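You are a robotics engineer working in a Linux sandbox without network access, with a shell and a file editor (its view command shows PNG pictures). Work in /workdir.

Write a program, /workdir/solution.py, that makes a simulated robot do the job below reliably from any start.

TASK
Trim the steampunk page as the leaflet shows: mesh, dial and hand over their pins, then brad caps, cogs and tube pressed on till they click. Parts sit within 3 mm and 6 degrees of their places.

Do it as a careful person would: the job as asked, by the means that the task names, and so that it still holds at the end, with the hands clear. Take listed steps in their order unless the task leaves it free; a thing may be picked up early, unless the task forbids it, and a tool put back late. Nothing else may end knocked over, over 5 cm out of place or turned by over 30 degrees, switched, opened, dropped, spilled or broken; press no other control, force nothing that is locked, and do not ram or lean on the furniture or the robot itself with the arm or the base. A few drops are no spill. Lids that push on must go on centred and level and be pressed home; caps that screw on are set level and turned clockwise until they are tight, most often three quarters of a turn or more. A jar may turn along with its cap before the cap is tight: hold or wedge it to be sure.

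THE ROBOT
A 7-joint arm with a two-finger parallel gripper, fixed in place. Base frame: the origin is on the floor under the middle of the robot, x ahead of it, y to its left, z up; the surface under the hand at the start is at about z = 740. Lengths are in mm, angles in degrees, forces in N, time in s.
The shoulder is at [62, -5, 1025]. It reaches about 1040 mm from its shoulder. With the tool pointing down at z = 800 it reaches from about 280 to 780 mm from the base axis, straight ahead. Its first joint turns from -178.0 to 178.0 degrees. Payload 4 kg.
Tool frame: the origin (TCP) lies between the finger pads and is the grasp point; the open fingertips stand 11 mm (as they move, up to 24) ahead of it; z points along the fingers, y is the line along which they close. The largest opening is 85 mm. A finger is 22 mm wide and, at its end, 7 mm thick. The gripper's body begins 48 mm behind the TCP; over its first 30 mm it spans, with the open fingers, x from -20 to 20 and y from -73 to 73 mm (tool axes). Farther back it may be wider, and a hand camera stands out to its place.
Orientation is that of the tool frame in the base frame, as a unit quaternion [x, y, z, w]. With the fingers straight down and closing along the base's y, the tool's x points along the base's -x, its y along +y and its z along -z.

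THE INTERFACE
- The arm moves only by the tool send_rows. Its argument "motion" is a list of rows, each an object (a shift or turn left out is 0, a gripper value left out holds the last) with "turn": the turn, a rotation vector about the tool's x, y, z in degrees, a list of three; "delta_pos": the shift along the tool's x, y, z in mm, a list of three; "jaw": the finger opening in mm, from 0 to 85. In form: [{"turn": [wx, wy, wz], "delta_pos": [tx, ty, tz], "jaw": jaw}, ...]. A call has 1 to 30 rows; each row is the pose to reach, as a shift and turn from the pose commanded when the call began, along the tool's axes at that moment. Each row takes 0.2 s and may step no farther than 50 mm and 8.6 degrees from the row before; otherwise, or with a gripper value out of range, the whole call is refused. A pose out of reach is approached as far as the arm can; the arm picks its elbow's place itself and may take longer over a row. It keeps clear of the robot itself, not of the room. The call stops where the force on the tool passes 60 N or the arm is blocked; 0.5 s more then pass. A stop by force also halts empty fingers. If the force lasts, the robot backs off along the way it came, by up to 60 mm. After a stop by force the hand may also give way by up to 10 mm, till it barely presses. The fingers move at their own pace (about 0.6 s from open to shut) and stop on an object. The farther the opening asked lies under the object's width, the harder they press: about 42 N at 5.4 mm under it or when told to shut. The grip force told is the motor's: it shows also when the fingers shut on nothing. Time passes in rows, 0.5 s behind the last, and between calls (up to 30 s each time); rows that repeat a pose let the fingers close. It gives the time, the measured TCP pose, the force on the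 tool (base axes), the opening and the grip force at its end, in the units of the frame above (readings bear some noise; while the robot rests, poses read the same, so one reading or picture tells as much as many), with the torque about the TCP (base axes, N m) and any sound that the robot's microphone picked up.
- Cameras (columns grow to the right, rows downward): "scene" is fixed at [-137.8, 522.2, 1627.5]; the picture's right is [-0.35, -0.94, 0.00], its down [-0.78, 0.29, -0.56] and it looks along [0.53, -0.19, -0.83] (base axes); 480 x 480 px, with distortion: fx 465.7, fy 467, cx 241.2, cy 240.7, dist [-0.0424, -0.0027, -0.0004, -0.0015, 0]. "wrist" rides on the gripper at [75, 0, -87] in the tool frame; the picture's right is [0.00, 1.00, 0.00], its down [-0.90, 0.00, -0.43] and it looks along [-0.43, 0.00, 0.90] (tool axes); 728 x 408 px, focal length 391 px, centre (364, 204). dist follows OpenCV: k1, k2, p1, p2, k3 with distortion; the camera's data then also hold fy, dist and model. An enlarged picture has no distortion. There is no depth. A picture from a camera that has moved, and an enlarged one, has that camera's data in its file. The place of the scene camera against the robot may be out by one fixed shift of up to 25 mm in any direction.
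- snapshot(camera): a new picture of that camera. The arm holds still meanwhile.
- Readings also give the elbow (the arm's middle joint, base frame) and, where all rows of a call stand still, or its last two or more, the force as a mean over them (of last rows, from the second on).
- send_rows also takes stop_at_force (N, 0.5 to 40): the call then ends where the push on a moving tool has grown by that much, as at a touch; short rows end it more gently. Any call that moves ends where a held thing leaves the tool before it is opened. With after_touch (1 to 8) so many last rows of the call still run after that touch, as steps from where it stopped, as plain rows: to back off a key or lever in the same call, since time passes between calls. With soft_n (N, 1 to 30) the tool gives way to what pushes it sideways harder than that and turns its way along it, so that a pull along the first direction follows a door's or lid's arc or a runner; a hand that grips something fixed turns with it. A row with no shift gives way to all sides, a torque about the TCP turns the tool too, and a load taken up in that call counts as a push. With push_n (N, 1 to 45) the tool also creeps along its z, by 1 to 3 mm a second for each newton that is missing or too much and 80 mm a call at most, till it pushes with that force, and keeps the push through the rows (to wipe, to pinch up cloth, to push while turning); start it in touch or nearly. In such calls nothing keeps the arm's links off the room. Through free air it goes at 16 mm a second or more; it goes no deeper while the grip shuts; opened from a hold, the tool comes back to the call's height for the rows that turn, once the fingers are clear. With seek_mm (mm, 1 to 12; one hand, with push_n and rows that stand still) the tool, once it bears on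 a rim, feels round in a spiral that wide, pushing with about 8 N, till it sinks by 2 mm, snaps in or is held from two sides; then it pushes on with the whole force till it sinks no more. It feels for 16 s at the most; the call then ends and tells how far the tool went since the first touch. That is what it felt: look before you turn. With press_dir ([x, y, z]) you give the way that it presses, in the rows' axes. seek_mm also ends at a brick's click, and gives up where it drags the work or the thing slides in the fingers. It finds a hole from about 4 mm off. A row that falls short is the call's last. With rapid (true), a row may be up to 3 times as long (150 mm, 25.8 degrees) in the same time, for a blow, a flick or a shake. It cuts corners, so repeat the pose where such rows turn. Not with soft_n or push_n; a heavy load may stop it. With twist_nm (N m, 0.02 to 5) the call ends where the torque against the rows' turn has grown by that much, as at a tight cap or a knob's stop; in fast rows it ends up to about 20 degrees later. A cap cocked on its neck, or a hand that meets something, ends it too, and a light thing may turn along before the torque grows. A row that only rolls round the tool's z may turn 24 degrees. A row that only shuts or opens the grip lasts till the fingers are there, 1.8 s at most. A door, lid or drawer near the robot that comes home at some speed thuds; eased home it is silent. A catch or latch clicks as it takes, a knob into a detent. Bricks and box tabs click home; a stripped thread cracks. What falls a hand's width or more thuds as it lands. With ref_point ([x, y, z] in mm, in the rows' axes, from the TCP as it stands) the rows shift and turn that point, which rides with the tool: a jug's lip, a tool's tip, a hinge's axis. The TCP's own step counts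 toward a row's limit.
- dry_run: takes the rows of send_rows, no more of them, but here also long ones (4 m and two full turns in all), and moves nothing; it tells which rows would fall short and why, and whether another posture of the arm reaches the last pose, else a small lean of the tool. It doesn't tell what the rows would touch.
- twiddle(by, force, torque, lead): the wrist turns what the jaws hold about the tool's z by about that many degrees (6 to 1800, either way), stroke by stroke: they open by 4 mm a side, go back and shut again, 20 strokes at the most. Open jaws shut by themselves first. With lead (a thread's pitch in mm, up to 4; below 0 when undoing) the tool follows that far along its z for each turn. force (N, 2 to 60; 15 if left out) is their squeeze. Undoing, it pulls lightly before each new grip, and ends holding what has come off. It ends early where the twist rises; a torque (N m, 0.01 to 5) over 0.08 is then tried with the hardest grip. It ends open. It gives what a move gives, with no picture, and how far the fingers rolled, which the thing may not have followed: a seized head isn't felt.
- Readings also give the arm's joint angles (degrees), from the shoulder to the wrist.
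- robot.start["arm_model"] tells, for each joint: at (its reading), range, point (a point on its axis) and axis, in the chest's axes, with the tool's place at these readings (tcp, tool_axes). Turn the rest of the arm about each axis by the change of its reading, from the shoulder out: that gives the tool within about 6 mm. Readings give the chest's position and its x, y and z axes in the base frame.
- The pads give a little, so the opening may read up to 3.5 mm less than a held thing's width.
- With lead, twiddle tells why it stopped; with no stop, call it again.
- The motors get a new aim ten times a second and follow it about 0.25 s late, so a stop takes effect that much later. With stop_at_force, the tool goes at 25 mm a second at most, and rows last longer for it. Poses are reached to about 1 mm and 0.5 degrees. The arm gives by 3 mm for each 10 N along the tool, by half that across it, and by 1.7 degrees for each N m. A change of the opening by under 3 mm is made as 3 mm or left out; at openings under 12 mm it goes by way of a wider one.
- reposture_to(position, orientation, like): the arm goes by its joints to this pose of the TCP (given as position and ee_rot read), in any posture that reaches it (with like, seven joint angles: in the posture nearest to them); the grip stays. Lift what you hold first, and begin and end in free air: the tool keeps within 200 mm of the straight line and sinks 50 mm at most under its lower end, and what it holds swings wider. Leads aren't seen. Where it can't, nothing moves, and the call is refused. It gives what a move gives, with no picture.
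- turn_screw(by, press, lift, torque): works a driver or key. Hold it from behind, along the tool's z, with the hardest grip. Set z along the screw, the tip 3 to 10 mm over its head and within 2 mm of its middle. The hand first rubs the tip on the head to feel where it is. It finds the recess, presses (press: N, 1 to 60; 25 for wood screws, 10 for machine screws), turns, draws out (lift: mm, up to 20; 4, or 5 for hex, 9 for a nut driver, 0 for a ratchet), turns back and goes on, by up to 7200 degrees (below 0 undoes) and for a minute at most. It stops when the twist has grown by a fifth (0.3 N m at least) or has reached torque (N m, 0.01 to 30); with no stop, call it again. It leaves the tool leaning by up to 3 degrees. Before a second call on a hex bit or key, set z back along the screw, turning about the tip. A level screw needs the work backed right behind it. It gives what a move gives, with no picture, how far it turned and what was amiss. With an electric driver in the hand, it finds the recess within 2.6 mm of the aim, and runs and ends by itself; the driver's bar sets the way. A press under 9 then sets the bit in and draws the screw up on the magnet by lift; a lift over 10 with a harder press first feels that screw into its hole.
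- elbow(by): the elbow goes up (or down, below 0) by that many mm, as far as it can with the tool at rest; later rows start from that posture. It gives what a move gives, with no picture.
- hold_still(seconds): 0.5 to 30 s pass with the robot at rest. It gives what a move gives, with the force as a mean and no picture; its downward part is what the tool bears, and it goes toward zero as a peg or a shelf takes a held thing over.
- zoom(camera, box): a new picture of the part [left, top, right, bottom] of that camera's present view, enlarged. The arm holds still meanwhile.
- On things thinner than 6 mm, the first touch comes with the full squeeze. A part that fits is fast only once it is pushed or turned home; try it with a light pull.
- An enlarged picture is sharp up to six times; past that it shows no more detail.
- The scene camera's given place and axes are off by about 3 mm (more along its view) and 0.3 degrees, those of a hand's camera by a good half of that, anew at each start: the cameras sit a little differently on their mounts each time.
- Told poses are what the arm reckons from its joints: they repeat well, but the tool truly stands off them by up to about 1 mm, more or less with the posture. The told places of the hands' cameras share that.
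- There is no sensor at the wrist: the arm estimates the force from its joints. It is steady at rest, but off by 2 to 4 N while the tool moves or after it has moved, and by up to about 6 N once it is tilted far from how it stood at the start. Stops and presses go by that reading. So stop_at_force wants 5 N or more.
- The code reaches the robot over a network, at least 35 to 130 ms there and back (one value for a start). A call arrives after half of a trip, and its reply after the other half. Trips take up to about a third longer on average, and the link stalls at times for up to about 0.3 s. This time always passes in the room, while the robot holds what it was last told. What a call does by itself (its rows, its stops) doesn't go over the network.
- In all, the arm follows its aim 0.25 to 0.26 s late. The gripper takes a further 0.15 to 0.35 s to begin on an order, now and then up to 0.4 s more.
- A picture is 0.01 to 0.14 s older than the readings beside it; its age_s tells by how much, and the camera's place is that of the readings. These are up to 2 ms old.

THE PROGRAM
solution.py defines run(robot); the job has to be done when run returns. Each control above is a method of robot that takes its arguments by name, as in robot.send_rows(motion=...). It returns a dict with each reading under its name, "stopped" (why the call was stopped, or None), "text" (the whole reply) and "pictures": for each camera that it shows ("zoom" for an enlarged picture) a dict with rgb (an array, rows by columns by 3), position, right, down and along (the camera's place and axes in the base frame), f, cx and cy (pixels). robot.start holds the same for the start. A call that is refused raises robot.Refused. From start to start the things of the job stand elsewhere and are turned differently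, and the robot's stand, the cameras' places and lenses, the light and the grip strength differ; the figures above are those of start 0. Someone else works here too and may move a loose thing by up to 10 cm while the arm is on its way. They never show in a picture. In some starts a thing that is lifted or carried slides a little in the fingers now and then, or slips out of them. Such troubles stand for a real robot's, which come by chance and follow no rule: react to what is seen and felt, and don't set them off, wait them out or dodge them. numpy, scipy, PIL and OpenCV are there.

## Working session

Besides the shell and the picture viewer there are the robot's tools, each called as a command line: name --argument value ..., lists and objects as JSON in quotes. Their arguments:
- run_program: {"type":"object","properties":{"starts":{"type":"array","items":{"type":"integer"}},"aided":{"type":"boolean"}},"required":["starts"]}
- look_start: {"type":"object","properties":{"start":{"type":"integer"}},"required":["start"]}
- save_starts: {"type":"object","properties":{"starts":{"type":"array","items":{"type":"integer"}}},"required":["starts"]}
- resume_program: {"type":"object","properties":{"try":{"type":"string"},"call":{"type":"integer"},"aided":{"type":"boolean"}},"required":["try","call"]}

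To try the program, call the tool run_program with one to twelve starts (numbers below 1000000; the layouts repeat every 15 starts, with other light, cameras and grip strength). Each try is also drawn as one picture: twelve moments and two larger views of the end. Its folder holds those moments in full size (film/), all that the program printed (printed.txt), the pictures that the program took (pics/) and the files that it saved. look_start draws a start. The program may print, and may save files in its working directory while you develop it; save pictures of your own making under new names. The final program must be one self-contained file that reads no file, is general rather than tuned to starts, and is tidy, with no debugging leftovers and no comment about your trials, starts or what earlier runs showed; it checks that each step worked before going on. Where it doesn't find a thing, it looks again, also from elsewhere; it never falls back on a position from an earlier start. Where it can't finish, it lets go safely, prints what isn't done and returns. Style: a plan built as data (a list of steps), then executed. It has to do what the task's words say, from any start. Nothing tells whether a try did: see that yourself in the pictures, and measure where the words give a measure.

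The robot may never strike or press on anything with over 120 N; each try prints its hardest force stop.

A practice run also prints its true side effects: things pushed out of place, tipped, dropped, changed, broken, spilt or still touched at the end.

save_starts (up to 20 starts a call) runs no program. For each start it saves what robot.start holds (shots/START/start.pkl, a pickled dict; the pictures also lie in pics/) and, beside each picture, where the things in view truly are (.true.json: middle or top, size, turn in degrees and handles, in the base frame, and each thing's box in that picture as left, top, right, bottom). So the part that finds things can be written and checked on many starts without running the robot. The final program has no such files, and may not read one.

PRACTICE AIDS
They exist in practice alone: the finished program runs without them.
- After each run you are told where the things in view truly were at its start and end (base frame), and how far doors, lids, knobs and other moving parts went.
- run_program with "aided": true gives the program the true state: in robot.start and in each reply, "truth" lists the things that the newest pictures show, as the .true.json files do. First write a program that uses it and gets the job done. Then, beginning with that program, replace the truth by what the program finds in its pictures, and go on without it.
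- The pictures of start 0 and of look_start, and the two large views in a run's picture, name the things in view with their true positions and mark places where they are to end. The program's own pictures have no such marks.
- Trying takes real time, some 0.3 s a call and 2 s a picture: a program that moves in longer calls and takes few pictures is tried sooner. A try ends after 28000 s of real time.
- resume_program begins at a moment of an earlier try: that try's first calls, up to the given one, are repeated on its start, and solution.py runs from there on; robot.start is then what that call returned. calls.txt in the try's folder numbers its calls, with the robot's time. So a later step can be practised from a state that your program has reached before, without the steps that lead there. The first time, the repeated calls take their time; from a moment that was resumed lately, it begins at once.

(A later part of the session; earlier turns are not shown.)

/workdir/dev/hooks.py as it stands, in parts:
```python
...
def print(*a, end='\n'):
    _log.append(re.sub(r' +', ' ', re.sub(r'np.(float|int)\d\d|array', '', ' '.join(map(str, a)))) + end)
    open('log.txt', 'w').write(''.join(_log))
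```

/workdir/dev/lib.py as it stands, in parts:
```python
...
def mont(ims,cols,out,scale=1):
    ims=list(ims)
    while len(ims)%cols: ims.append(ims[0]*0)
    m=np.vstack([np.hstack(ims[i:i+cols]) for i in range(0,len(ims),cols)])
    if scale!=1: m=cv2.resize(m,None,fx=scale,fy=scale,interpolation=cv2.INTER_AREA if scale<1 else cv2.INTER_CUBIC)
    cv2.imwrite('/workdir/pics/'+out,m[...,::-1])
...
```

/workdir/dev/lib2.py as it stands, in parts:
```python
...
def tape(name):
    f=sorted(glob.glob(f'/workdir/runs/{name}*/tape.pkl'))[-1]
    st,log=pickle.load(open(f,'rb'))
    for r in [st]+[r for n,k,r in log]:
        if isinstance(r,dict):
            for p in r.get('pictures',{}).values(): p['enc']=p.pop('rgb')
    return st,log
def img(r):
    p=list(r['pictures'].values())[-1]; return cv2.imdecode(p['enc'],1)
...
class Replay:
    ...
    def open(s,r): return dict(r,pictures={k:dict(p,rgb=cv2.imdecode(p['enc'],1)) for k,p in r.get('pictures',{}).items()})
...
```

```bash
cd /workdir; ls runs | tail -6; for s in 11 5; do echo "=== $s"; grep -v "^ elbow" runs/014_start$s/log.txt | cut -c1-150 | head -110; done
```

```text
013_start1
013_start2
014_start1
014_start11
014_start13
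014_start5
=== 11
calibrated [-1.31 0.15 -1.18 0.27 -0.08 -0.1 ] [460.11 74.77 753.02] [ 0.01 -0.06 -90.04] 0.14 [2045, 2236, 1772, 1852, 2150]
== mesh 31.3 3
 seen mesh 0.64 [-164. 67. -3.]
 seen dial 0.74 [292. 114. -0.]
 seen large cog 0.67 [-322. -26. 3.]
 seen middle cog 0.54 [-282. -92. 3.]
 seen tube 0.55 [-284. 144. 3.]
 seen small cog 0.30 [-266. -158. -6.]
 seen hand 0.52 [-15. 159. -9.]
 seen cap 0.64 [115. 17. 2.]
 seen cap 0.58 [ 44. -159. -7.]
 seen cap 0.47 [ 125. -178. -7.]
 close mesh 0.83 [-164.9 65. 5.2] tilt 0
 grip cost 1.74 ((0.0), (0.0), (61), ([ 0. , 0. , -2.89]), (5.1), (-2.9))
 pre 0.81 [ 0.2 0. -0. -0.1 0.1 0. ]
 gripped [ 0.3 -0.2 0.1 -0.2 0.1 -0.1] 50.0 16.8 [1.6, 0.0, 1.1]
 gauge 0.77 [0.2 0.2 0.4] [-0.2 -0.2 0. ]
 page 0.87 [ 0.2 -0. -0. 0. 0. 0. ]
 down [-0.5 0.1 3.2] [1.5, -0.2, 1.7]
 check 0.86 [-0.7 0.1 -0.5] [0. 0.1 0.1] [ 0.1 0.2 -0.2] [0.82]
== dial 103.2 20
 close dial 0.94 [291.7 113.4 -0.1] tilt 0
 grip cost 0.89 ((0.0), (0.0), (66), ([ 0. , 0. , -2.22]), (1.5), (1.4))
 pre 0.88 [ 0.2 0.1 -0.1 0.1 0.1 -0.2]
 gripped [ 0.2 -0. -0.2 -0. 0.2 -0.1] 54.8 24.5 [1.1, 0.1, 2.3]
 gauge 0.87 [ 0.2 -0.3 0.4] [-0.1 -0.1 0.2]
 page 0.77 [ 0. 0.2 -0.2 0. 0. 0. ]
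 down [0.4 0.4 0. ] [1.1, 0.1, 3.6]
 check 0.82 [0.2 0.3 0.1] [ 0.1 -0.3 -0. ] [-0.2 0.5 -0.3] [0.78]
== hand 165.8 28
 close hand 0.69 [-15. 159.2 -8.7] tilt 91
 grip cost 5.00 None
 grip cost 5.31 ((2.0), (2.0), (23.4), ([10. , -0. , -3.6]), (1.7), (2.3))
 pre 0.84 [-0. -0.2 0.1 0. -0.1 -1. ]
 gripped [ 0.2 0.3 -0.1 0.1 0.2 -0. ] 12.0 27.3 [2.2, 0.4, 0.7]
 gauge 0.78 [ 0.2 -0.4 0.1] [ 4.2 -1.1 -0.5]
 close hand 0.65 [150.1 110.4 -0.6] tilt 91
 grip cost 5.00 None
 grip cost 3.53 ((1.0), (10.0), (19), ([ 0. , 0.1 , -2.88]), (1.6), (1.4))
 pre 0.76 [-0.5 -0.3 0.1 -0.1 0. -0.1]
 gripped [-0.2 -0.4 -0.2 -0. 0.1 -0.1] 8.0 34.2 [2.4, 0.0, 0.7]
 gauge 0.93 [-0.5 -0.1 0.2] [ 0.1 -0.5 -0.2]
 close hand 0.68 [149.2 110.6 0.5] tilt 90
 grip cost 5.00 None
 grip cost 3.43 ((1.0), (10.0), (19), ([ 0. , 0.1 , -4.28]), (1.3), (2.7))
 pre 0.76 [-0. -0.1 0.1 -0.1 0.1 -0.1]
 gripped [ 0.3 -0.4 -0.4 -0.1 -0.2 -0. ] 8.0 34.6 [1.3, -0.6, 1.2]
 gauge 0.95 [-0.1 -0.4 0.9] [ 0.2 -0.5 -0.1]
 close hand 0.66 [149.8 110.5 0.5] tilt 90
 grip cost 5.00 None
 grip cost 3.43 ((0.0), (10.0), (19), ([ 0. , 0.1 , -4.28]), (1.7), (2.7))
 pre 0.76 [-0.1 -0.1 -0.1 -0.1 0.3 -0.1]
 gripped [ 0.8 0.3 0.3 0.2 0. -0.2] 8.0 34.4 [1.0, 0.6, 2.0]
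 gauge 0.96 [-0. -0.6 0.4] [ 0.2 -0.6 -0.2]
TROUBLE there is no way to take it
 close hand 0.67 [149.3 108.9 0.2] tilt 91
 grip cost 5.00 None
 grip cost 3.48 ((1.0), (10.0), (19), ([ 0. , 0.1 , -3.58]), (1.7), (3.4))
 pre 0.73 [ 0.1 -0.1 -0.2 0.1 0. -0.1]
 gripped [ 0. 0. -0.2 -0.3 -0.2 -0.1] 8.0 34.6 [0.8, -1.2, 1.8]
 gauge 0.94 [-0.3 -0.4 0.4] [ 0.2 -0.4 -0.1]
 close hand 0.70 [149.4 109.8 0.1] tilt 89
 grip cost 5.00 None
 grip cost 3.45 ((1.0), (10.0), (19), ([ 0. , 0.1 , -4.28]), (1.2), (2.7))
 pre 0.80 [-0.1 0.1 -0. 0. -0.3 0. ]
 gripped [ 0.6 -0.1 0.4 0. -0.1 -0.1] 8.0 34.9 [1.5, -0.2, 1.1]
 gauge 0.93 [ 0.1 -0.5 0.1] [-0.3 -0.2 -0.3]
 close hand 0.66 [149.8 110.1 0.3] tilt 91
 grip cost 5.00 None
 grip cost 3.48 ((1.0), (10.0), (19), ([ 0. , 0.1 , -3.58]), (1.7), (3.4))
 pre 0.75 [ 0.1 -0.1 -0. 0.1 -0.1 -0. ]
 gripped [-0. 0.4 0.1 0.1 -0. 0.1] 8.0 34.4 [1.9, -0.6, 2.4]
 gauge 0.93 [-0.3 -0.5 0.3] [ 0.1 -0.5 -0.2]
 close hand 0.65 [149.8 109.8 0.5] tilt 91
 grip cost 5.00 None
 grip cost 3.47 ((1.0), (10.0), (19), ([ 0. , 0.1 , -4.28]), (1.2), (2.7))
 pre 0.75 [-0.1 -0.1 -0. 0.1 -0.2 -0. ]
 gripped [ 0.7 -0.1 0.1 0. -0.1 0.2] 8.0 34.2 [1.1, -1.1, 1.2]
 gauge 0.94 [-0. -0.4 0.6] [-0. -0.4 -0.2]
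TROUBLE there is no way to take it
 close hand 0.67 [149.7 109.5 0.4] tilt 91
 grip cost 5.00 None
 grip cost 3.46 ((1.0), (10.0), (19), ([ 0. , 0.1 , -4.28]), (1.2), (2.7))
 pre 0.73 [-0. -0.1 -0.3 0.1 -0.1 -0.1]
 gripped [ 0.1 -0. -0.3 -0.1 -0.2 0.1] 8.0 34.9 [1.4, 0.2, 0.9]
 gauge 0.96 [-0.3 -0.6 0.1] [-0.2 -0.5 -0.3]
 close hand 0.66 [149. 109.7 0.2] tilt 90
 grip cost 5.00 None
 grip cost 3.43 ((0.0), (10.0), (19), ([ 0. , 0.1 , -4.28]), (1.4), (2.7))
 pre 0.76 [-0.2 -0.3 -0.1 -0.1 0.4 -0.2]
 gripped [-0. 0.2 0.1 0. 0.2 0.1] 8.0 35.0 [0.4, -0.6, 2.2]
 gauge 0.94 [-0.1 -0.2 0.6] [ 0.1 -0.4 -0.2]
 close hand 0.68 [149.1 109.5 0. ] tilt 90
 grip cost 5.00 None
 grip cost 3.48 ((1.0), (10.0), (19), ([ 0. , 0.1 , -3.58]), (1.6), (3.4))
 pre 0.83 [-0. 0.1 0.2 -0.1 -0.3 0. ]
 gripped [ 0.3 -0.3 0.3 -0. -0.1 -0.1] 8.0 34.8 [1.7, 0.6, 0.4]
 gauge 0.92 [-0.1 -0.4 0.3] [-0.5 -0.2 -0.2]
 close hand 0.67 [149.9 110.4 0.4] tilt 91
 grip cost 5.00 None
 grip cost 3.48 ((1.0), (10.0), (19), ([ 0. , 0.1 , -3.58]), (1.8), (3.4))
 pre 0.71 [ 0.3 0. -0.1 0.1 -0.1 -0. ]
 gripped [ 0.7 0.1 0.5 -0.1 -0.1 -0.3] 8.0 34.4 [1.0, -0.5, 2.1]
 gauge 0.94 [-0.5 -0.7 0.1] [-0.5 -0.3 -0.2]
TROUBLE there is no way to take it
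 close hand 0.67 [149.2 109.6 0.4] tilt 90
 grip cost 5.00 None
 grip cost 3.43 ((1.0), (10.0), (19), ([ 0. , 0.1 , -4.28]), (1.3), (2.7))
 pre 0.75 [ 0.1 -0. 0.2 -0. 0. -0.1]
 gripped [-0.3 0. -0.1 -0.2 -0. 0.1] 8.0 35.3 [1.8, -0.4, 1.2]
=== 5
calibrated [-0.48 1.5 0.34 0.06 0. -0.07] [378.29 484.97 753.01] [ 0.08 -0.01 -45.07] 0.39 [2058, 2292, 1808, 1866, 2050]
== mesh 33.1 3
 seen mesh 0.60 [-165. 66. -3.]
 seen dial 0.66 [228. 97. -0.]
 seen large cog 0.61 [-271. -16. 3.]
 seen middle cog 0.41 [-192. -158. -6.]
 seen tube 0.65 [-300. 158. 3.]
 seen small cog 0.33 [-318. -138. -6.]
 seen hand 0.51 [177. 155. -9.]
 seen cap 0.60 [300. -87. 2.]
 seen cap 0.59 [161. -84. 2.]
 seen cap 0.57 [ 284. -124. 2.]
 close mesh 0.86 [-165.5 64.3 5.2] tilt 0
 grip cost 1.79 ((0.0), (0.0), (61), ([ 0. , 0. , -2.89]), (5.1), (-2.9))
 pre 0.80 [-0.4 -0. -0.1 0.2 0.1 0. ]
 gripped [-0.5 0.3 -0.2 -0. -0.1 -0.1] 50.0 19.7 [0.7, -1.0, 0.2]
 gauge 0.82 [-0.4 -0.2 0.6] [ 0.1 -0.2 0.1]
 page 0.88 [-0.5 -0.2 -0.1 0. 0. 0.1]
 down [-0.2 -0.3 3.3] [-0.8, -1.2, -1.2]
 check 0.80 [-0.1 -0.1 -0.4] [-0. 0.1 -0. ] [-0.7 -0. 0.1] [0.79]
== dial 108.7 20
 close dial 0.82 [226.9 96.4 0.1] tilt 0
 grip cost 0.86 ((0.0), (0.0), (66), ([ 0. , 0. , -2.22]), (1.6), (1.4))
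 pre 0.89 [ 0.1 0.1 -0.2 0.2 -0. -0. ]
 gripped [ 0.1 0.2 -0.4 -0.1 -0.1 -0.1] 54.0 19.7 [-0.8, 0.2, -1.4]
 gauge 0.88 [ 0.9 -0.4 -0.2] [ 0.3 0. -0.3]
 page 0.80 [-0. 0.4 0. 0. 0. 0. ]
 down [-0.2 0. 0.4] [-0.5, 0.6, -0.6]
 check 0.90 [-0.3 -0. 0.3] [ 0.2 -0.2 0.2] [-0.1 0.1 0. ] [0.87]
== hand 166.7 28
 close hand 0.46 [175.9 150.7 -7.9] tilt 108
 grip cost 5.00 None
 grip cost 5.35 ((11.0), (11.0), (23.4), ([-10. , 0. , -2.2]), (1.5), (2.1))
 pre 0.56 [ 0.3 0.1 0.2 -0. -0.1 0.1]
 gripped [ 0.7 0.5 -2.5 -0.3 0.1 0.2] 11.5 21.0 [-0.2, -1.8, 2.9]
 gauge 0.94 [-0.1 -0.1 4.3] [ 20.1 -4.8 -13.9]
 close hand 0.72 [212.4 43. -0. ] tilt 88
 grip cost 5.00 None
 grip cost 3.54 ((3.0), (10.0), (19), ([ 0. , 0.1 , -2.88]), (1.6), (1.5))
 pre 0.88 [ 0. -0.1 0.2 0. 0.2 -0.1]
 gripped [ 0.1 0.4 0.5 -0.2 -0.1 -0.2] 8.0 24.2 [0.1, 0.6, 0.5]
 gauge 0.88 [-0.3 -0.4 0. ] [-0.6 -0.7 -0.5]
 close hand 0.63 [209. 40.7 0. ] tilt 91
 grip cost 5.00 None
 grip cost 3.48 ((1.0), (10.0), (19), ([ 0. , 0.1 , -3.58]), (1.7), (3.4))
 pre 0.76 [-0.2 -0.3 -0. 0. 0.1 -0.1]
 gripped [ 0. 0.3 -0.3 -0. -0.1 -0.2] 8.0 24.2 [-1.1, -0.5, 0.0]
 gauge 0.94 [-0.1 -0.5 0.2] [ 0.1 -0.2 -0.3]
 close hand 0.63 [210.3 40. -0.1] tilt 91
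 grip cost 5.00 None
 grip cost 3.48 ((1.0), (10.0), (19), ([ 0. , 0.1 , -3.58]), (1.3), (3.4))
 pre 0.78 [-0.3 -0.2 -0.1 0.1 -0.1 -0. ]
 gripped [-0.1 -0.4 0.6 0.1 0.1 -0.2] 8.0 24.6 [0.5, -0.4, 0.7]
 gauge 0.93 [-0. -0.4 0.1] [ 0. -0.5 -0.4]
TROUBLE there is no way to take it
 close hand 0.62 [210.1 40.6 0.2] tilt 90
 grip cost 5.00 None
 grip cost 3.43 ((0.0), (10.0), (19), ([ 0. , 0.1 , -4.28]), (1.4), (2.7))
 pre 0.75 [-0.2 -0.3 0.2 -0.1 0.2 -0.1]
 gripped [-0.3 0.1 -0.9 0.2 -0.2 -0.2] 8.0 33.3 [-0.5, -0.5, 0.6]
 gauge 0.94 [-0.1 -0.3 0.2] [ 0.2 -0.5 -0.2]
 close hand 0.61 [210.3 40.6 -0.3] tilt 90
 grip cost 5.00 None
 grip cost 3.48 ((0.0), (10.0), (19), ([ 0. , 0.1 , -3.58]), (1.6), (3.4))
 pre 0.79 [-0.2 -0.2 0.2 -0.1 0.2 -0.1]
 gripped [ 0.3 -0.2 -0.2 -0. -0.2 0.1] 8.0 24.3 [0.5, -1.2, 1.3]
 gauge 0.94 [-0.8 -0.5 -0.1] [ 0. -0.1 -0.4]
 close hand 0.63 [209.4 40.3 0.1] tilt 91
 grip cost 5.00 None
 grip cost 3.47 ((1.0), (10.0), (19), ([ 0. , 0.1 , -4.28]), (1.2), (2.7))
 pre 0.82 [-0.1 -0.2 0.1 -0.1 -0. -0.1]
 gripped [ 0.3 0.4 -0.2 -0.1 0.3 0.2] 8.0 24.1 [-0.6, -0.6, 0.5]
 gauge 0.92 [ 0.1 -0.7 -0.1] [-0.4 0.1 -0.5]
 close hand 0.70 [209.8 40. 0. ] tilt 90
 grip cost 5.00 None
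 grip cost 3.43 ((0.0), (10.0), (19), ([ 0. , 0.1 , -4.28]), (1.2), (2.7))
 pre 0.73 [-0.1 -0.2 0.1 -0.1 0.3 -0.1]
 gripped [ 0.3 -0.3 -0.1 0. -0.1 0.1] 8.0 24.4 [0.0, -0.2, 1.5]
 gauge 0.90 [ 0. -0.4 0.8] [ 0. 0.1 -0.3]
TROUBLE there is no way to take it
 close hand 0.62 [210.1 40.8 0.1] tilt 90
 grip cost 5.00 None
 grip cost 3.44 ((1.0), (10.0), (19), ([ 0. , 0.1 , -4.28]), (1.2), (2.7))
 pre 0.77 [-0.3 -0.3 -0. -0.1 0.4 -0.1]
 gripped [ 0.4 0.3 0. -0.1 0.1 0.2] 8.0 24.3 [0.0, 0.2, 1.6]
 gauge 0.90 [-0. -0.8 0.2] [-0.1 0.2 -0.5]
 close hand 0.63 [210.2 39.8 0.3] tilt 90
 grip cost 5.00 None
 grip cost 3.43 ((1.0), (10.0), (19), ([ 0. , 0.1 , -4.28]), (1.5), (2.7))
 pre 0.80 [-0.2 -0.2 0.1 -0.1 0.2 -0.1]
 gripped [ 0.2 0.3 0.2 -0. 0.1 -0.1] 8.0 33.2 [-1.0, -0.6, 1.2]
 gauge 0.96 [ 0.3 -0.4 0.6] [ 0.1 -0.2 -0.3]
 close hand 0.62 [210.1 40.1 0.2] tilt 90
 grip cost 5.00 None
 grip cost 3.43 ((0.0), (10.0), (19), ([ 0. , 0.1 , -4.28]), (1.4), (2.7))
 pre 0.75 [-0.1 -0.2 -0.1 -0.1 0.3 -0.1]
 gripped [-0.3 -0.7 -0.3 -0.1 0.1 -0.1] 8.0 24.1 [-1.0, -0.5, 0.9]
 gauge 0.96 [ 0.1 -0.6 0.4] [ 0.4 -0.4 -0.2]
 close hand 0.69 [210. 40. 0.] tilt 90
 grip cost 5.00 None
 grip cost 3.43 ((0.0), (10.0), (19), ([ 0. , 0.1 , -4.28]), (1.2), (2.7))
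 pre 0.81 [-0.3 -0.2 0.2 -0.1 0.1 -0.1]
 gripped [ 0.3 -0.2 -0.3 0.1 -0.2 0.2] 8.0 24.8 [0.5, -1.3, 1.1]
 gauge 0.90 [-0.1 -0.5 0.3] [-0. 0.1 -0.4]
TROUBLE there is no way to take it
 close hand 0.64 [209.7 40.7 0.2] tilt 90
 grip cost 5.00 None
 grip cost 3.43 ((1.0), (10.0), (19), ([ 0. , 0.1 , -4.28]), (1.4), (2.7))
 pre 0.81 [-0.2 -0.3 0.1 -0.1 0.2 -0.1]
 gripped [ 0.3 -0.3 0.3 -0.2 -0. -0.1] 8.0 24.6 [0.3, -0.3, 1.5]
```

```bash
cd /workdir; for s in 1 13; do echo "=== $s"; grep -v "^ elbow\| push \| ! \|eased\|touch" runs/014_start$s/log.txt | cut -c1-150 ; done
```

```text
=== 1
calibrated [-1.19 0.03 -4.72 0.01 -0.07 0.12] [342.91 518.89 752.93] [ -0.11 -0.11 -44.98] 0.33 [2054, 2294, 1833, 2086, 2154]
== mesh 31.7 3
 seen mesh 0.63 [-164. 66. -3.]
 seen dial 0.70 [153. 138. -0.]
 seen large cog 0.61 [ 165. -118. 3.]
 seen middle cog 0.59 [-192. -107. 3.]
 seen tube 0.63 [-250. 61. 3.]
 seen hand 0.62 [246. 115. 0.]
 seen cap 0.58 [-120. -127. 2.]
 seen cap 0.58 [ 307. -112. 2.]
 seen cap 0.53 [237. -91. 2.]
 hunch small cog 0.29 [ 26. -157. -6.]
 close mesh 0.86 [-165. 65.1 5.2] tilt 0
 grip cost 1.75 ((0.0), (0.0), (61), ([ 0. , 0. , -2.89]), (5.1), (-2.9))
 pre 0.80 [-0.1 0.1 -0.1 0.3 0.1 -0. ]
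 gripped [ 0.1 0.6 -0.3 -0.1 0.3 -0.2] 49.9 21.9 [0.6, -0.1, 1.5]
 gauge 0.84 [-1.2 -0.2 -0.2] [ 0.2 -0.1 0.1]
 page 0.87 [-0.1 0. 0.3 -0. -0. 0.1]
 down [-0. 0.2 3. ] [1.0, -0.9, -0.3]
 check 0.85 [-0. 0.3 -0.3] [-0.1 -0.4 -0.1] [0. 0.1 0.1] [0.81]
== dial 110.3 20
 close dial 0.86 [152.2 137.7 0.3] tilt 0
 grip cost 0.83 ((0.0), (0.0), (66), ([ 0. , 0. , -2.92]), (1.2), (0.8))
 pre 0.91 [-0.3 -0.1 -0.3 0.2 -0.1 -0.2]
 gripped [-0.1 -0.2 -0.1 0.1 0.1 -0.2] 54.0 26.3 [-0.3, 0.2, 0.3]
 gauge 0.86 [-0.5 0. 0.3] [ 0.3 -0.2 0.5]
 page 0.85 [-0.2 0.1 -0.3 -0. -0. 0. ]
 down [-0.1 -0. 0.4] [0.1, 0.9, 0.0]
 check 0.88 [-0.2 -0.3 0.4] [ 0.1 -0.2 0.2] [-0.1 -0.1 -0.1] [0.84]
== hand 167.6 28
 close hand 0.88 [245.6 115. 0. ] tilt 0
 grip cost 0.83 ((0.0), (0.0), (23.4), ([ 0. , 0. , -2.9]), (1.0), (0.9))
 pre 0.96 [-0. 0.1 -0.1 -0.1 -0.1 -0.5]
 gripped [-0.3 -0.3 0.3 -0.1 -0.1 -0. ] 12.4 36.1 [1.1, 0.7, 0.2]
 gauge 0.78 [-0.3 -0.7 0.1] [-0. -0.4 0. ]
 page 0.90 [ 0. -0.1 -0.1 0. -0. -0. ]
 down [ 0.3 -0. 0.3] [-0.7, -0.4, 1.2]
 check 0.87 [ 0.4 -0.2 0.1] [-0.1 -1. -0.3] [ 0.2 -0.2 -0.2] []
== cap 220.2 31
 close cap 0.94 [-121.1 -125.8 2. ] tilt 0
 grip cost 0.53 ((0.0), (0.0), (24.6), ([ 0. , 0. , -3.59]), (1.2), (1.2))
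 pre 0.90 [ 0.1 0.1 -0. -0. 0. 0. ]
 gripped [-0.1 -0.2 0.2 -0. 0.1 -0. ] 13.2 27.0 [0.0, -0.1, -0.7]
 gauge 0.84 [ 0.1 -0.2 0.3] [-0.1 0.2 -0. ]
 page 0.91 [-0.2 0.2 0.4 -0. -0. 0. ]
 down [-0.3 0.5 0.5] [1.8, -0.3, -0.4]
 check 0.85 [0.2 0.5 1.1] [0.5 0.3 0. ] [-0.1 0.2 0.2] []
== cap 283.5 33
 travel 8 0 [ 0.6 -2.4 1.4 -0.1 0.3 0. ] [-11. 2. -21. -0. 18. 1. -13.] None
 close cap 0.85 [ 306.9 -110.5 1.3] tilt 1
 grip cost 0.60 ((1.0), (0.0), (24.6), ([ 0. , 0. , -2.89]), (1.2), (1.9))
 pre 0.91 [-0.3 -0.2 -0. 0.2 -0. -0. ]
 gripped [-0.1 -0.3 0.4 0. 0.1 -0. ] 13.7 31.2 [0.2, 0.3, -0.9]
 gauge 0.90 [-0.4 -0.5 0.2] [ 0.3 -0.6 -0. ]
 page 0.80 [-0.2 0.6 -0.1 -0. -0. 0. ]
 down [0.1 0.7 0.7] [1.4, -1.5, 4.2]
 check 0.80 [0. 0.5 0.9] [-0.1 1.2 -0. ] [-0.1 0.3 -0.4] []
== hand 360.8 35
 check 0.87 [-0.2 -0. 0. ] [-0.7 -0.8 1.6] [-0.3 0.2 0. ] []
== cap 366.6 35
 close cap 0.81 [237.9 -91.5 1.4] tilt 2
 grip cost 0.74 ((2.0), (0.0), (24.6), ([ 0. , 0. , -2.89]), (0.8), (1.8))
 pre 0.87 [-0.2 -0.2 -0. 0.1 -0. -0. ]
 gripped [-0.1 -0.1 -0.2 0. -0.1 0.2] 13.7 30.9 [0.5, 1.1, -0.5]
 gauge 0.76 [-0.5 -0.3 0. ] [ 0.7 0.2 -0. ]
 page 0.80 [-0.4 0.1 0.2 -0. -0. 0. ]
 down [0.2 0. 1.6] [1.3, -0.3, 1.2]
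 check 0.80 [0.4 0.1 2. ] [-0.2 -0.7 0. ] [-0.4 0.3 -0.1] []
== large cog 428.3 37
 close large cog 0.81 [ 164.8 -117.2 2.2] tilt 0
 grip cost 0.64 ((0.0), (0.0), (24.6), ([ 0. , 0. , -2.89]), (3.4), (6.2))
 pre 0.86 [ 0.3 0.3 0.1 0.1 -0. 0. ]
 gripped [-0.4 0.2 0.3 0.2 0.2 -0. ] 13.7 32.4 [0.2, -0.4, 0.6]
 gauge 0.83 [0.2 0.5 0.1] [-0.2 -0.1 -0.1]
 page 0.89 [-0.4 -0.1 -0.8 -0. -0. -0. ]
 down [ 0.6 -0.1 1.5] [0.4, -0.1, 2.0]
 check 0.84 [ 0.1 -0.3 1.3] [-0.2 -0.1 -0. ] [-0.2 -0.2 -0.6] [0.61]
== middle cog 496.1 42
 close middle cog 0.88 [-193.2 -106. 3.1] tilt 0
 grip cost 0.64 ((0.0), (0.0), (24.6), ([ 0. , 0. , -2.89]), (4.3), (6.2))
 pre 0.83 [ 0.1 -0.4 0.1 0.1 -0. 0. ]
 gripped [ 0.2 -0.3 -0.7 0.1 0. -0.1] 13.9 30.8 [0.5, 0.2, 2.0]
 gauge 0.71 [-0. -0.5 0.1] [-0.2 0.1 0.2]
 page 0.88 [-0. 0.6 -0.3 -0. -0. 0.1]
 down [0.4 0.1 1.4] [1.9, -0.7, 5.2]
 check 0.79 [ 0.2 -0.1 1.3] [-0.1 -0.1 -0.1] [ 0.1 0.4 -0.3] [0.69]
== small cog 567.9 49
 close small cog 0.56 [ 24.2 -154.9 -1.9] tilt 22
 grip cost 1.10 ((12.0), (10.0), (24.6), ([ 0. , 0. , -1.49]), (2.7), (2.9))
 pre 0.58 [ 0. 0.1 -0. -0. -0. -0. ]
 gripped [-0.6 -0.2 -0.3 0.1 -0.1 0.1] 13.7 38.0 [1.0, 0.8, -0.6]
 gauge 0.59 [0.4 0.7 1.2] [ 1.1 -3.1 0.5]
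 page 0.79 [-0.3 0.4 -0.5 -0. -0. 0. ]
 down [-0.7 0.5 0.3] [0.7, 0.5, 1.0]
 check 0.69 [-0.2 -0.2 1.3] [-0. 0.3 -0.6] [ 0.2 0.6 -0.4] []
== tube 634.1 51
 close tube 0.79 [-252.6 62.5 3.2] tilt 90
 grip cost 0.54 ((10.0), (10.0), (24), ([-0. , 0. , -1.49]), (0.9), (7.8))
 pre 0.84 [ 0.1 0. 0. -0. 0.1 0. ]
 gripped [-0.2 0. -0. -0.4 -0.1 0.1] 13.7 45.1 [0.8, -0.2, -0.2]
 gauge 0.82 [ 0.1 -0.5 0.4] [ 0. -0.1 -0. ]
 page 0.64 [-0.2 0.7 -0.3 0. -0. 0. ]
 down [-0.1 0.4 -0.6] [1.4, -0.4, -0.2]
 check 0.76 [-0.4 0.4 -0.1] [0.1 0.2 0. ] [-0.1 0.3 0. ] []
 travel 6 0 [-2.1 -0.9 0.7 -0.2 0.3 0.1] [-2. -0. -2. 1. 1. -1. -1.] None
== final 692.0 54
 check 0.83 [ 0.2 0.7 -0.3] [ 0. -0.2 -0.2] [ 0. 0.6 -0.1] [0.79]
 check 0.90 [-0.2 -0.4 0.3] [-0. 0.1 0.2] [-0. 0.5 -0. ] [0.86]
 check 0.76 [-0.3 0.1 0.5] [-0.9 -0.5 0.8] [-0.1 0.4 -0.2] []
 check 0.82 [0. 0. 0.2] [-0.2 -0.2 -0. ] [0.1 0.7 0.4] []
 check 0.84 [ 0. -0. -0.] [-0.1 -0.3 0. ] [-0.1 0.6 -0.1] []
 check 0.85 [ 0. -0. 0.7] [-0.2 -0.7 -0. ] [0. 0.4 0.2] []
 check 0.80 [-0.1 -0. 0.1] [-0.1 0. 0. ] [-0.1 0.6 -0.3] [0.57]
 check 0.81 [0. 0.1 0.3] [ 0. -0.2 0.3] [-0.2 0.4 -0.2] [0.73]
 check 0.73 [-0. 0. 0.] [-0. 0.1 -0.7] [-0.1 0.5 -0.5] []
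 check 0.73 [ 0.1 0.1 -0.3] [-0.2 0. -0. ] [-0.2 0.6 -0.2] []
The page is trimmed.
=== 13
calibrated [-0.9 0.34 -1.09 -0.02 0.18 0.25] [308.1 555.42 752.72] [ 0.13 0.01 -45. ] 0.24 [2237, 2271, 1838, 2065, 2198]
== mesh 31.3 3
 seen mesh 0.63 [-164. 67. -3.]
 seen dial 0.68 [214. 71. -0.]
 seen large cog 0.44 [-154. -154. -6.]
 seen middle cog 0.58 [-199. -45. 3.]
 seen tube 0.62 [-332. 48. -6.]
 seen small cog 0.44 [-142. -81. 3.]
 seen hand 0.62 [267. 152. -9.]
 seen cap 0.64 [134. 6. 2.]
 seen cap 0.59 [ 0. -164. -7.]
 seen cap 0.59 [ 250. -116. 2.]
 close mesh 0.83 [-164.9 64.8 4.5] tilt 0
 grip cost 2.58 ((10.0), (10.0), (61), ([ 0. , 0. , -1.49]), (3.9), (-3.4))
 pre 0.86 [-0.1 -0.1 -0. -0.1 0. 0. ]
 gripped [ 0.5 0.3 -0.5 0.2 -0.1 -0.3] 50.0 23.6 [0.2, 0.7, 4.1]
 gauge 0.87 [ 0.1 0.4 -0.3] [0. 0.4 0. ]
 page 0.90 [ 0.2 0.1 -0. -0. -0. 0. ]
 down [-0.3 -0.1 4.3] [-0.4, 0.6, 1.8]
 check 0.87 [-0.2 0.2 -0.5] [ 0.1 -0.1 0.3] [ 0.2 -0. -0.3] [0.85]
== dial 100.6 19
 close dial 0.92 [214.3 70.9 -0.1] tilt 0
 grip cost 0.89 ((0.0), (0.0), (66), ([ 0. , 0. , -2.22]), (1.4), (1.4))
 pre 0.91 [-0.1 0.3 -0. -0.1 -0.1 -0.2]
 gripped [-0.3 0.2 -0.4 -0.2 -0.3 0.3] 54.1 24.2 [0.1, -0.4, 2.3]
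 gauge 0.89 [-0.5 -0. 0. ] [0.2 0.1 0.3]
 page 0.89 [ 0. 0.1 0. -0. -0. 0. ]
 down [-0.1 -0.2 0.3] [-1.5, 0.5, 2.9]
 check 0.89 [-0.2 -0.2 0.3] [0.1 0. 0.2] [ 0.1 -0.1 -0.2] [0.85]
== hand 163.0 27
 close hand 0.92 [267.8 151.5 -9. ] tilt 0
 grip cost 2.53 ((10.0), (10.0), (23.4), ([-10. , 0. , -0.8]), (2.9), (3.1))
 pre 0.89 [-0.1 0.2 -0.1 -0.1 -0. -0.4]
 gripped [-0. 0.5 -0.1 -0.1 -0. -0. ] 11.6 27.4 [-0.6, 1.2, 2.0]
 gauge 0.75 [-0.8 0.5 -0.1] [ 0.2 -0. -0. ]
 page 0.88 [ 0.3 0. -0.4 0. -0. 0. ]
 down [0.5 0.2 0.6] [-2.9, -0.7, 2.6]
 check 0.85 [ 0.2 -0. -0. ] [ 0. -1.3 -7.1] [ 0.4 0.2 -0.3] []
 check 0.61 [ 0.2 -0.2 -0.1] [-0.1 -1.6 -2.3] [ 0.2 0.3 -0.3] []
== cap 213.7 31
 close cap 0.95 [134.4 5.8 2. ] tilt 0
 grip cost 0.53 ((0.0), (0.0), (24.6), ([ 0. , 0. , -3.59]), (1.2), (1.8))
 pre 0.90 [ 0. -0.3 -0. -0. 0. 0. ]
 gripped [0.2 0.2 0.5 0.1 0. 0. ] 13.3 25.1 [-1.7, 1.5, 1.6]
 gauge 0.77 [-0.3 -0.5 0.5] [-0.3 0.6 0. ]
 page 0.86 [ 0.3 0.4 -0.3 0. -0. 0. ]
 down [-0.1 0. 0.6] [-2.0, 0.5, 3.2]
 check 0.85 [ 0.3 -0.1 1. ] [ 0.1 0.3 -0. ] [ 0.2 0.2 -0.2] []
== cap 277.2 33
 close cap 0.88 [ 1.2 -164.4 -7. ] tilt 0
 grip cost 0.53 ((0.0), (0.0), (24.6), ([ 0. , 0. , -3.59]), (1.2), (1.8))
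 pre 0.89 [ 0.3 -0. -0. -0. -0. 0. ]
 gripped [ 0.1 0.2 0.3 0. -0.1 -0.1] 13.6 36.1 [-2.2, 0.3, 1.4]
 gauge 0.81 [-0.5 -0.1 0.3] [-0.4 0.6 0. ]
 page 0.89 [ 0.1 0. -0. -0. 0. 0. ]
 down [-0.3 0.1 0.4] [0.4, -0.2, 2.1]
 check 0.86 [0.3 0.2 1. ] [ 0.4 0.5 -0. ] [ 0. 0.5 -0.1] []
== hand 341.3 35
 check 0.85 [ 0.4 0. -0.1] [-0.1 -1.1 -1.6] [ 0.1 0.4 -0.2] []
== cap 347.3 35
 close cap 0.82 [ 250. -116.9 2.5] tilt 0
 grip cost 0.52 ((0.0), (0.0), (24.6), ([ 0. , 0. , -3.59]), (1.6), (1.3))
 pre 0.03 [-0. 0. 0. 0. -0. -0.]
TROUBLE it has moved
 close cap -0.21 [ 250.1 -104.8 2. ] tilt 0
 close cap -0.21 [ 249.7 -130.5 2. ] tilt 0
 seen large cog 0.44 [-154. -155. -6.]
 seen middle cog 0.58 [-199. -46. 3.]
 seen tube 0.62 [-332. 49. -6.]
 seen small cog 0.45 [-142. -82. 3.]
 seen cap 0.59 [247. -27. 2.]
 close cap 0.89 [248.4 -26.5 2. ] tilt 0
 grip cost 0.53 ((0.0), (0.0), (24.6), ([ 0. , 0. , -3.59]), (1.2), (1.3))
 pre 0.96 [ 0.2 -0.1 -0. 0. -0. 0. ]
 gripped [ 0.2 0.5 -0.1 0. -0.1 -0.2] 13.6 29.9 [-1.4, -0.5, 1.2]
 gauge 0.76 [-0.6 0.3 0.5] [-0.6 0.1 0. ]
 page 0.92 [ 0.1 0.1 -0.2 -0. 0. -0. ]
 down [0.1 0.1 1.1] [-1.0, 0.3, 4.4]
 check 0.83 [0.2 0.3 1.6] [-0.2 0. 0. ] [ 0.1 0.4 -0.3] []
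== large cog 444.2 42
 close large cog 0.79 [-154.9 -152.4 1.1] tilt 17
 grip cost 0.83 ((17.0), (0.0), (24.6), ([ 0. , 0. , -2.89]), (4.0), (6.2))
 pre 0.82 [-0.1 -0. 0.1 -0. -0. 0. ]
 gripped [-0.1 -0.5 0.6 0. -0.1 0.1] 13.9 29.9 [-0.8, 2.4, 1.8]
 gauge 0.78 [-0.2 0.1 -0.1] [ 0. 0.2 -0.2]
 page 0.86 [-0. -0.5 0.2 -0. 0. -0. ]
 down [0.1 0.3 1.1] [-2.1, -1.2, 7.6]
 check 0.85 [0.1 0.4 1.4] [0.1 0.1 0.1] [-0.2 -0.4 0.1] [0.6]
== middle cog 512.2 46
 close middle cog 0.88 [-199.1 -45.9 3. ] tilt 0
 grip cost 0.64 ((0.0), (0.0), (24.6), ([ 0. , 0. , -2.89]), (4.2), (6.2))
 pre 0.81 [-0. 0.1 0.1 -0.1 -0.2 0. ]
 gripped [ 0.2 -0.1 0.9 -0. 0. 0.1] 13.9 36.4 [-1.2, 0.3, 1.7]
 gauge 0.73 [0.9 0.4 0.4] [ 0.1 0.3 -0.3]
 page 0.82 [-0.4 0.4 0.2 -0. -0. -0. ]
 down [ 0.2 -0. 1.2] [-2.6, -1.4, 6.0]
 check 0.85 [-0.3 -0.1 1.4] [ 0.1 -0.2 -0.2] [-0.2 0.5 0.2] [0.75]
== small cog 578.6 54
 close small cog 0.77 [-142.1 -81.7 2.7] tilt 2
 grip cost 0.65 ((2.0), (0.0), (24.6), ([ 0. , 0. , -2.89]), (3.4), (6.2))
 pre 0.76 [-0.3 0.3 0.1 0.1 0.1 -0.1]
 gripped [-0.2 0.3 0.1 0. -0. 0. ] 13.9 29.7 [-1.7, 1.5, 3.2]
 gauge 0.72 [-1.2 0. 0.9] [ 5.4 3. -0.3]
 page 0.89 [-0.2 0.5 0.1 -0. -0. 0. ]
 down [ 0.4 -0.4 0.9] [0.9, 0.6, 3.2]
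 check 0.72 [ 0.2 -0.2 1.3] [ 0.1 0. -0.7] [-0.2 0.7 0. ] []
== tube 649.1 56
 close tube 0.69 [-331.8 48.5 -6.2] tilt 90
 grip cost 1.74 ((20.0), (20.0), (19), ([-7. , 0. , -4.29]), (1.4), (0.6))
 pre 0.80 [ 0.3 -0.4 0.1 -0.1 0.1 0. ]
 gripped [ 0.1 -0.2 -0.6 0.2 0.1 -0.1] 13.6 26.3 [-1.6, 3.5, 1.9]
 gauge 0.89 [-0.1 -0.5 -0. ] [ 0.2 -0.3 -0. ]
 page 0.80 [-0.4 0.6 0.2 -0. -0. -0. ]
 down [-0.3 0.6 0.1] [-0.6, -0.1, 2.3]
 check 0.74 [-0.3 0.4 0.1] [ 0.2 -0.3 0. ] [-0.4 0.6 0.4] []
== final 716.7 60
 check 0.84 [-0.2 0.6 -0.4] [ 0.2 -0.1 0.4] [-0.2 0.7 -0.1] [0.79]
 check 0.89 [-0.3 -0.4 0.4] [0. 0.2 0.1] [-0.4 0.7 -0. ] [0.85]
 check 0.85 [0.1 0.1 0.5] [-0.3 0.5 -1.9] [-0.2 0.5 -0.2] []
 check 0.80 [-0. 0.1 0.1] [-0.4 -0. -0. ] [-0.3 0.6 -0.1] []
 check 0.83 [0.2 0.1 0.3] [-0.1 -1. -0. ] [-0.3 0.5 -0. ] []
 check 0.84 [-0. -0. 0.4] [-0.5 -0.3 0. ] [-0.2 0.8 -0.1] []
 check 0.84 [0.1 0.1 0.1] [-0. -0. 0.2] [-0.2 0.5 -0.1] [0.6]
 check 0.84 [0. 0. 0.2] [-0. -0.2 -0.4] [-0.2 0.5 0. ] [0.74]
 check 0.76 [-0. 0. 0.1] [ 0.2 -0.1 -0.7] [-0.2 0.7 0. ] []
 check 0.78 [-0.1 0. 0. ] [-0.1 -0.2 0. ] [-0.4 0.4 -0. ] []
The page is trimmed.
```

```bash
cd /workdir; cat > dev/tr.py <<'E'
exec(open('/workdir/dev/lib2.py').read())
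st,log=tape(sys.argv[1]); last={}; lo,hi=(map(int,sys.argv[3:5]) if sys.argv[3:] else (0,1e9))
for i,(nm,kw,r) in enumerate(log):
    if isinstance(r,dict) and r.get('truth'):
        x=[(tuple(t['centre']),t.get('yaw'),t.get('tilt')) for t in r['truth'] if sys.argv[2] in t['name']]
        if x and x!=last and lo<=i<=hi: print(i,r.get('t'),nm,[k for k in kw if k!='motion'],x,r.get('gripper_width')); last=x
E
OMP_NUM_THREADS=1 python dev/tr.py 014_start13 'watch hand'; OMP_NUM_THREADS=1 python dev/tr.py 014_start1/ 'watch hand' 2>/dev/null;  OMP_NUM_THREADS=1 python dev/tr.py 014_start5 'watch hand' 0 110; grep -n "zoom" runs/014_start5/calls.txt | sed -n 10,30p
```

```text
0 None snapshot ['camera'] [((604.0, 473.0, 744.0), -57.0, 0)] None
90 183.1 send_rows [] [((603.0, 472.0, 745.0), -63.0, 3)] 11.6
91 184.4 send_rows [] [((603.0, 472.0, 752.0), -63.0, 3)] 11.6
92 186.0 send_rows [] [((604.0, 472.0, 799.0), -63.0, 3)] 11.6
93 188.2 send_rows [] [((388.0, 567.0, 800.0), -21.0, 3)] 11.6
94 190.4 send_rows ['stop_at_force'] [((388.0, 567.0, 793.0), -21.0, 3)] 11.6
97 191.7 send_rows [] [((388.0, 567.0, 789.0), -21.0, 3)] 11.6
98 196.5 send_rows ['stop_at_force'] [((389.0, 568.0, 765.0), -21.0, 2)] 11.6
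99 197.9 send_rows [] [((388.0, 568.0, 765.0), -22.0, 0)] 18.7
128 245.2 send_rows ['stop_at_force'] [((388.0, 567.0, 765.0), -22.0, 0)] 13.3
129 246.8 send_rows [] [((389.0, 568.0, 765.0), -19.0, 0)] 20.1
138 263.6 send_rows ['push_n', 'press_dir'] [((389.0, 568.0, 765.0), -17.0, 0)] 0.0
139 265.4 send_rows ['push_n', 'press_dir'] [((389.0, 569.0, 765.0), -17.0, 0)] 0.0
140 267.1 send_rows ['push_n', 'press_dir'] [((389.0, 568.0, 765.0), -17.0, 0)] 0.0
171 323.1 send_rows ['stop_at_force'] [((389.0, 568.0, 765.0), -16.0, 0)] 0.0
175 330.3 send_rows ['push_n', 'press_dir'] [((389.0, 569.0, 765.0), -16.0, 0)] 0.0
241 426.4 send_rows ['push_n', 'press_dir'] [((389.0, 569.0, 765.0), -16.0, 3)] 0.0
242 428.1 send_rows ['push_n', 'press_dir'] [((389.0, 569.0, 765.0), -16.0, 4)] 0.0
243 429.9 send_rows ['push_n', 'press_dir'] [((389.0, 568.0, 765.0), -16.0, 5)] 0.0
244 431.7 send_rows ['push_n', 'press_dir'] [((388.0, 568.0, 765.0), -16.0, 6)] 0.0
245 433.5 send_rows ['push_n', 'press_dir'] [((388.0, 568.0, 765.0), -16.0, 7)] 0.0
247 436.7 send_rows ['push_n', 'press_dir'] [((388.0, 569.0, 765.0), -16.0, 7)] 0.0
248 438.1 send_rows [] [((388.0, 569.0, 765.0), -16.0, 5)] 0.0
249 439.8 send_rows ['push_n', 'press_dir'] [((388.0, 568.0, 765.0), -17.0, 0)] 0.0
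283 499.7 send_rows ['push_n', 'press_dir'] [((388.0, 569.0, 765.0), -17.0, 0)] 0.0
316 567.2 send_rows ['push_n', 'press_dir'] [((389.0, 569.0, 765.0), -17.0, 0)] 0.0
0 None snapshot ['camera'] [((612.0, 468.0, 745.0), -40.0, 90)] None
90 186.4 send_rows [] [((612.0, 468.0, 745.0), -42.0, 89)] 11.5
91 187.8 send_rows [] [((612.0, 467.0, 751.0), -42.0, 89)] 11.5
92 189.3 send_rows [] [((613.0, 467.0, 800.0), -42.0, 89)] 11.5
93 192.1 send_rows [] [((558.0, 364.0, 800.0), -99.0, 90)] 11.5
95 196.3 send_rows ['stop_at_force'] [((558.0, 364.0, 757.0), -99.0, 90)] 11.5
96 197.9 send_rows [] [((558.0, 364.0, 754.0), -100.0, 90)] 18.9
108 220.9 send_rows [] [((558.0, 364.0, 754.0), -98.0, 89)] 8.0
109 222.3 send_rows [] [((559.0, 365.0, 762.0), -98.0, 89)] 8.0
110 223.6 send_rows [] [((559.0, 364.0, 801.0), -98.0, 89)] 8.0
42:42 92.0 s zoom
50:50 101.8 s zoom
52:52 103.5 s zoom
54:54 108.8 s zoom
56:56 112.6 s zoom
58:58 114.2 s zoom
60:60 120.1 s zoom
69:69 140.2 s zoom
77:77 154.8 s zoom
79:79 156.7 s zoom
82:82 166.7 s zoom
84:84 171.4 s zoom
86:86 173.0 s zoom
88:88 178.4 s zoom
95:95 192.1 s zoom
101:101 202.2 s zoom
103:103 203.8 s zoom
106:106 213.2 s zoom
113:113 228.6 s zoom
119:119 239.2 s zoom
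121:121 241.0 s zoom
```

```bash
cd /workdir; cat > dev/u5.py <<'E'
exec(open('/workdir/dev/lib2.py').read())
out=[]
for name,idx in (('014_start13',(88,95,103,105,107,109)),('014_start5',(84,86,88))):
    st,log=tape(name)
    for i in idx:
        j=min((j for j in range(len(log)) if log[j][0]=='zoom'),key=lambda j:abs(j-i)); print(name,j)
        out.append(cv2.resize(img(log[j][2]),(640,360)))
mont(out,3,'h13.png')
E
OMP_NUM_THREADS=1 python dev/u5.py
```

```text
014_start13 87
014_start13 95
014_start13 103
014_start13 105
014_start13 107
014_start13 109
014_start5 83
014_start5 85
014_start5 87
```

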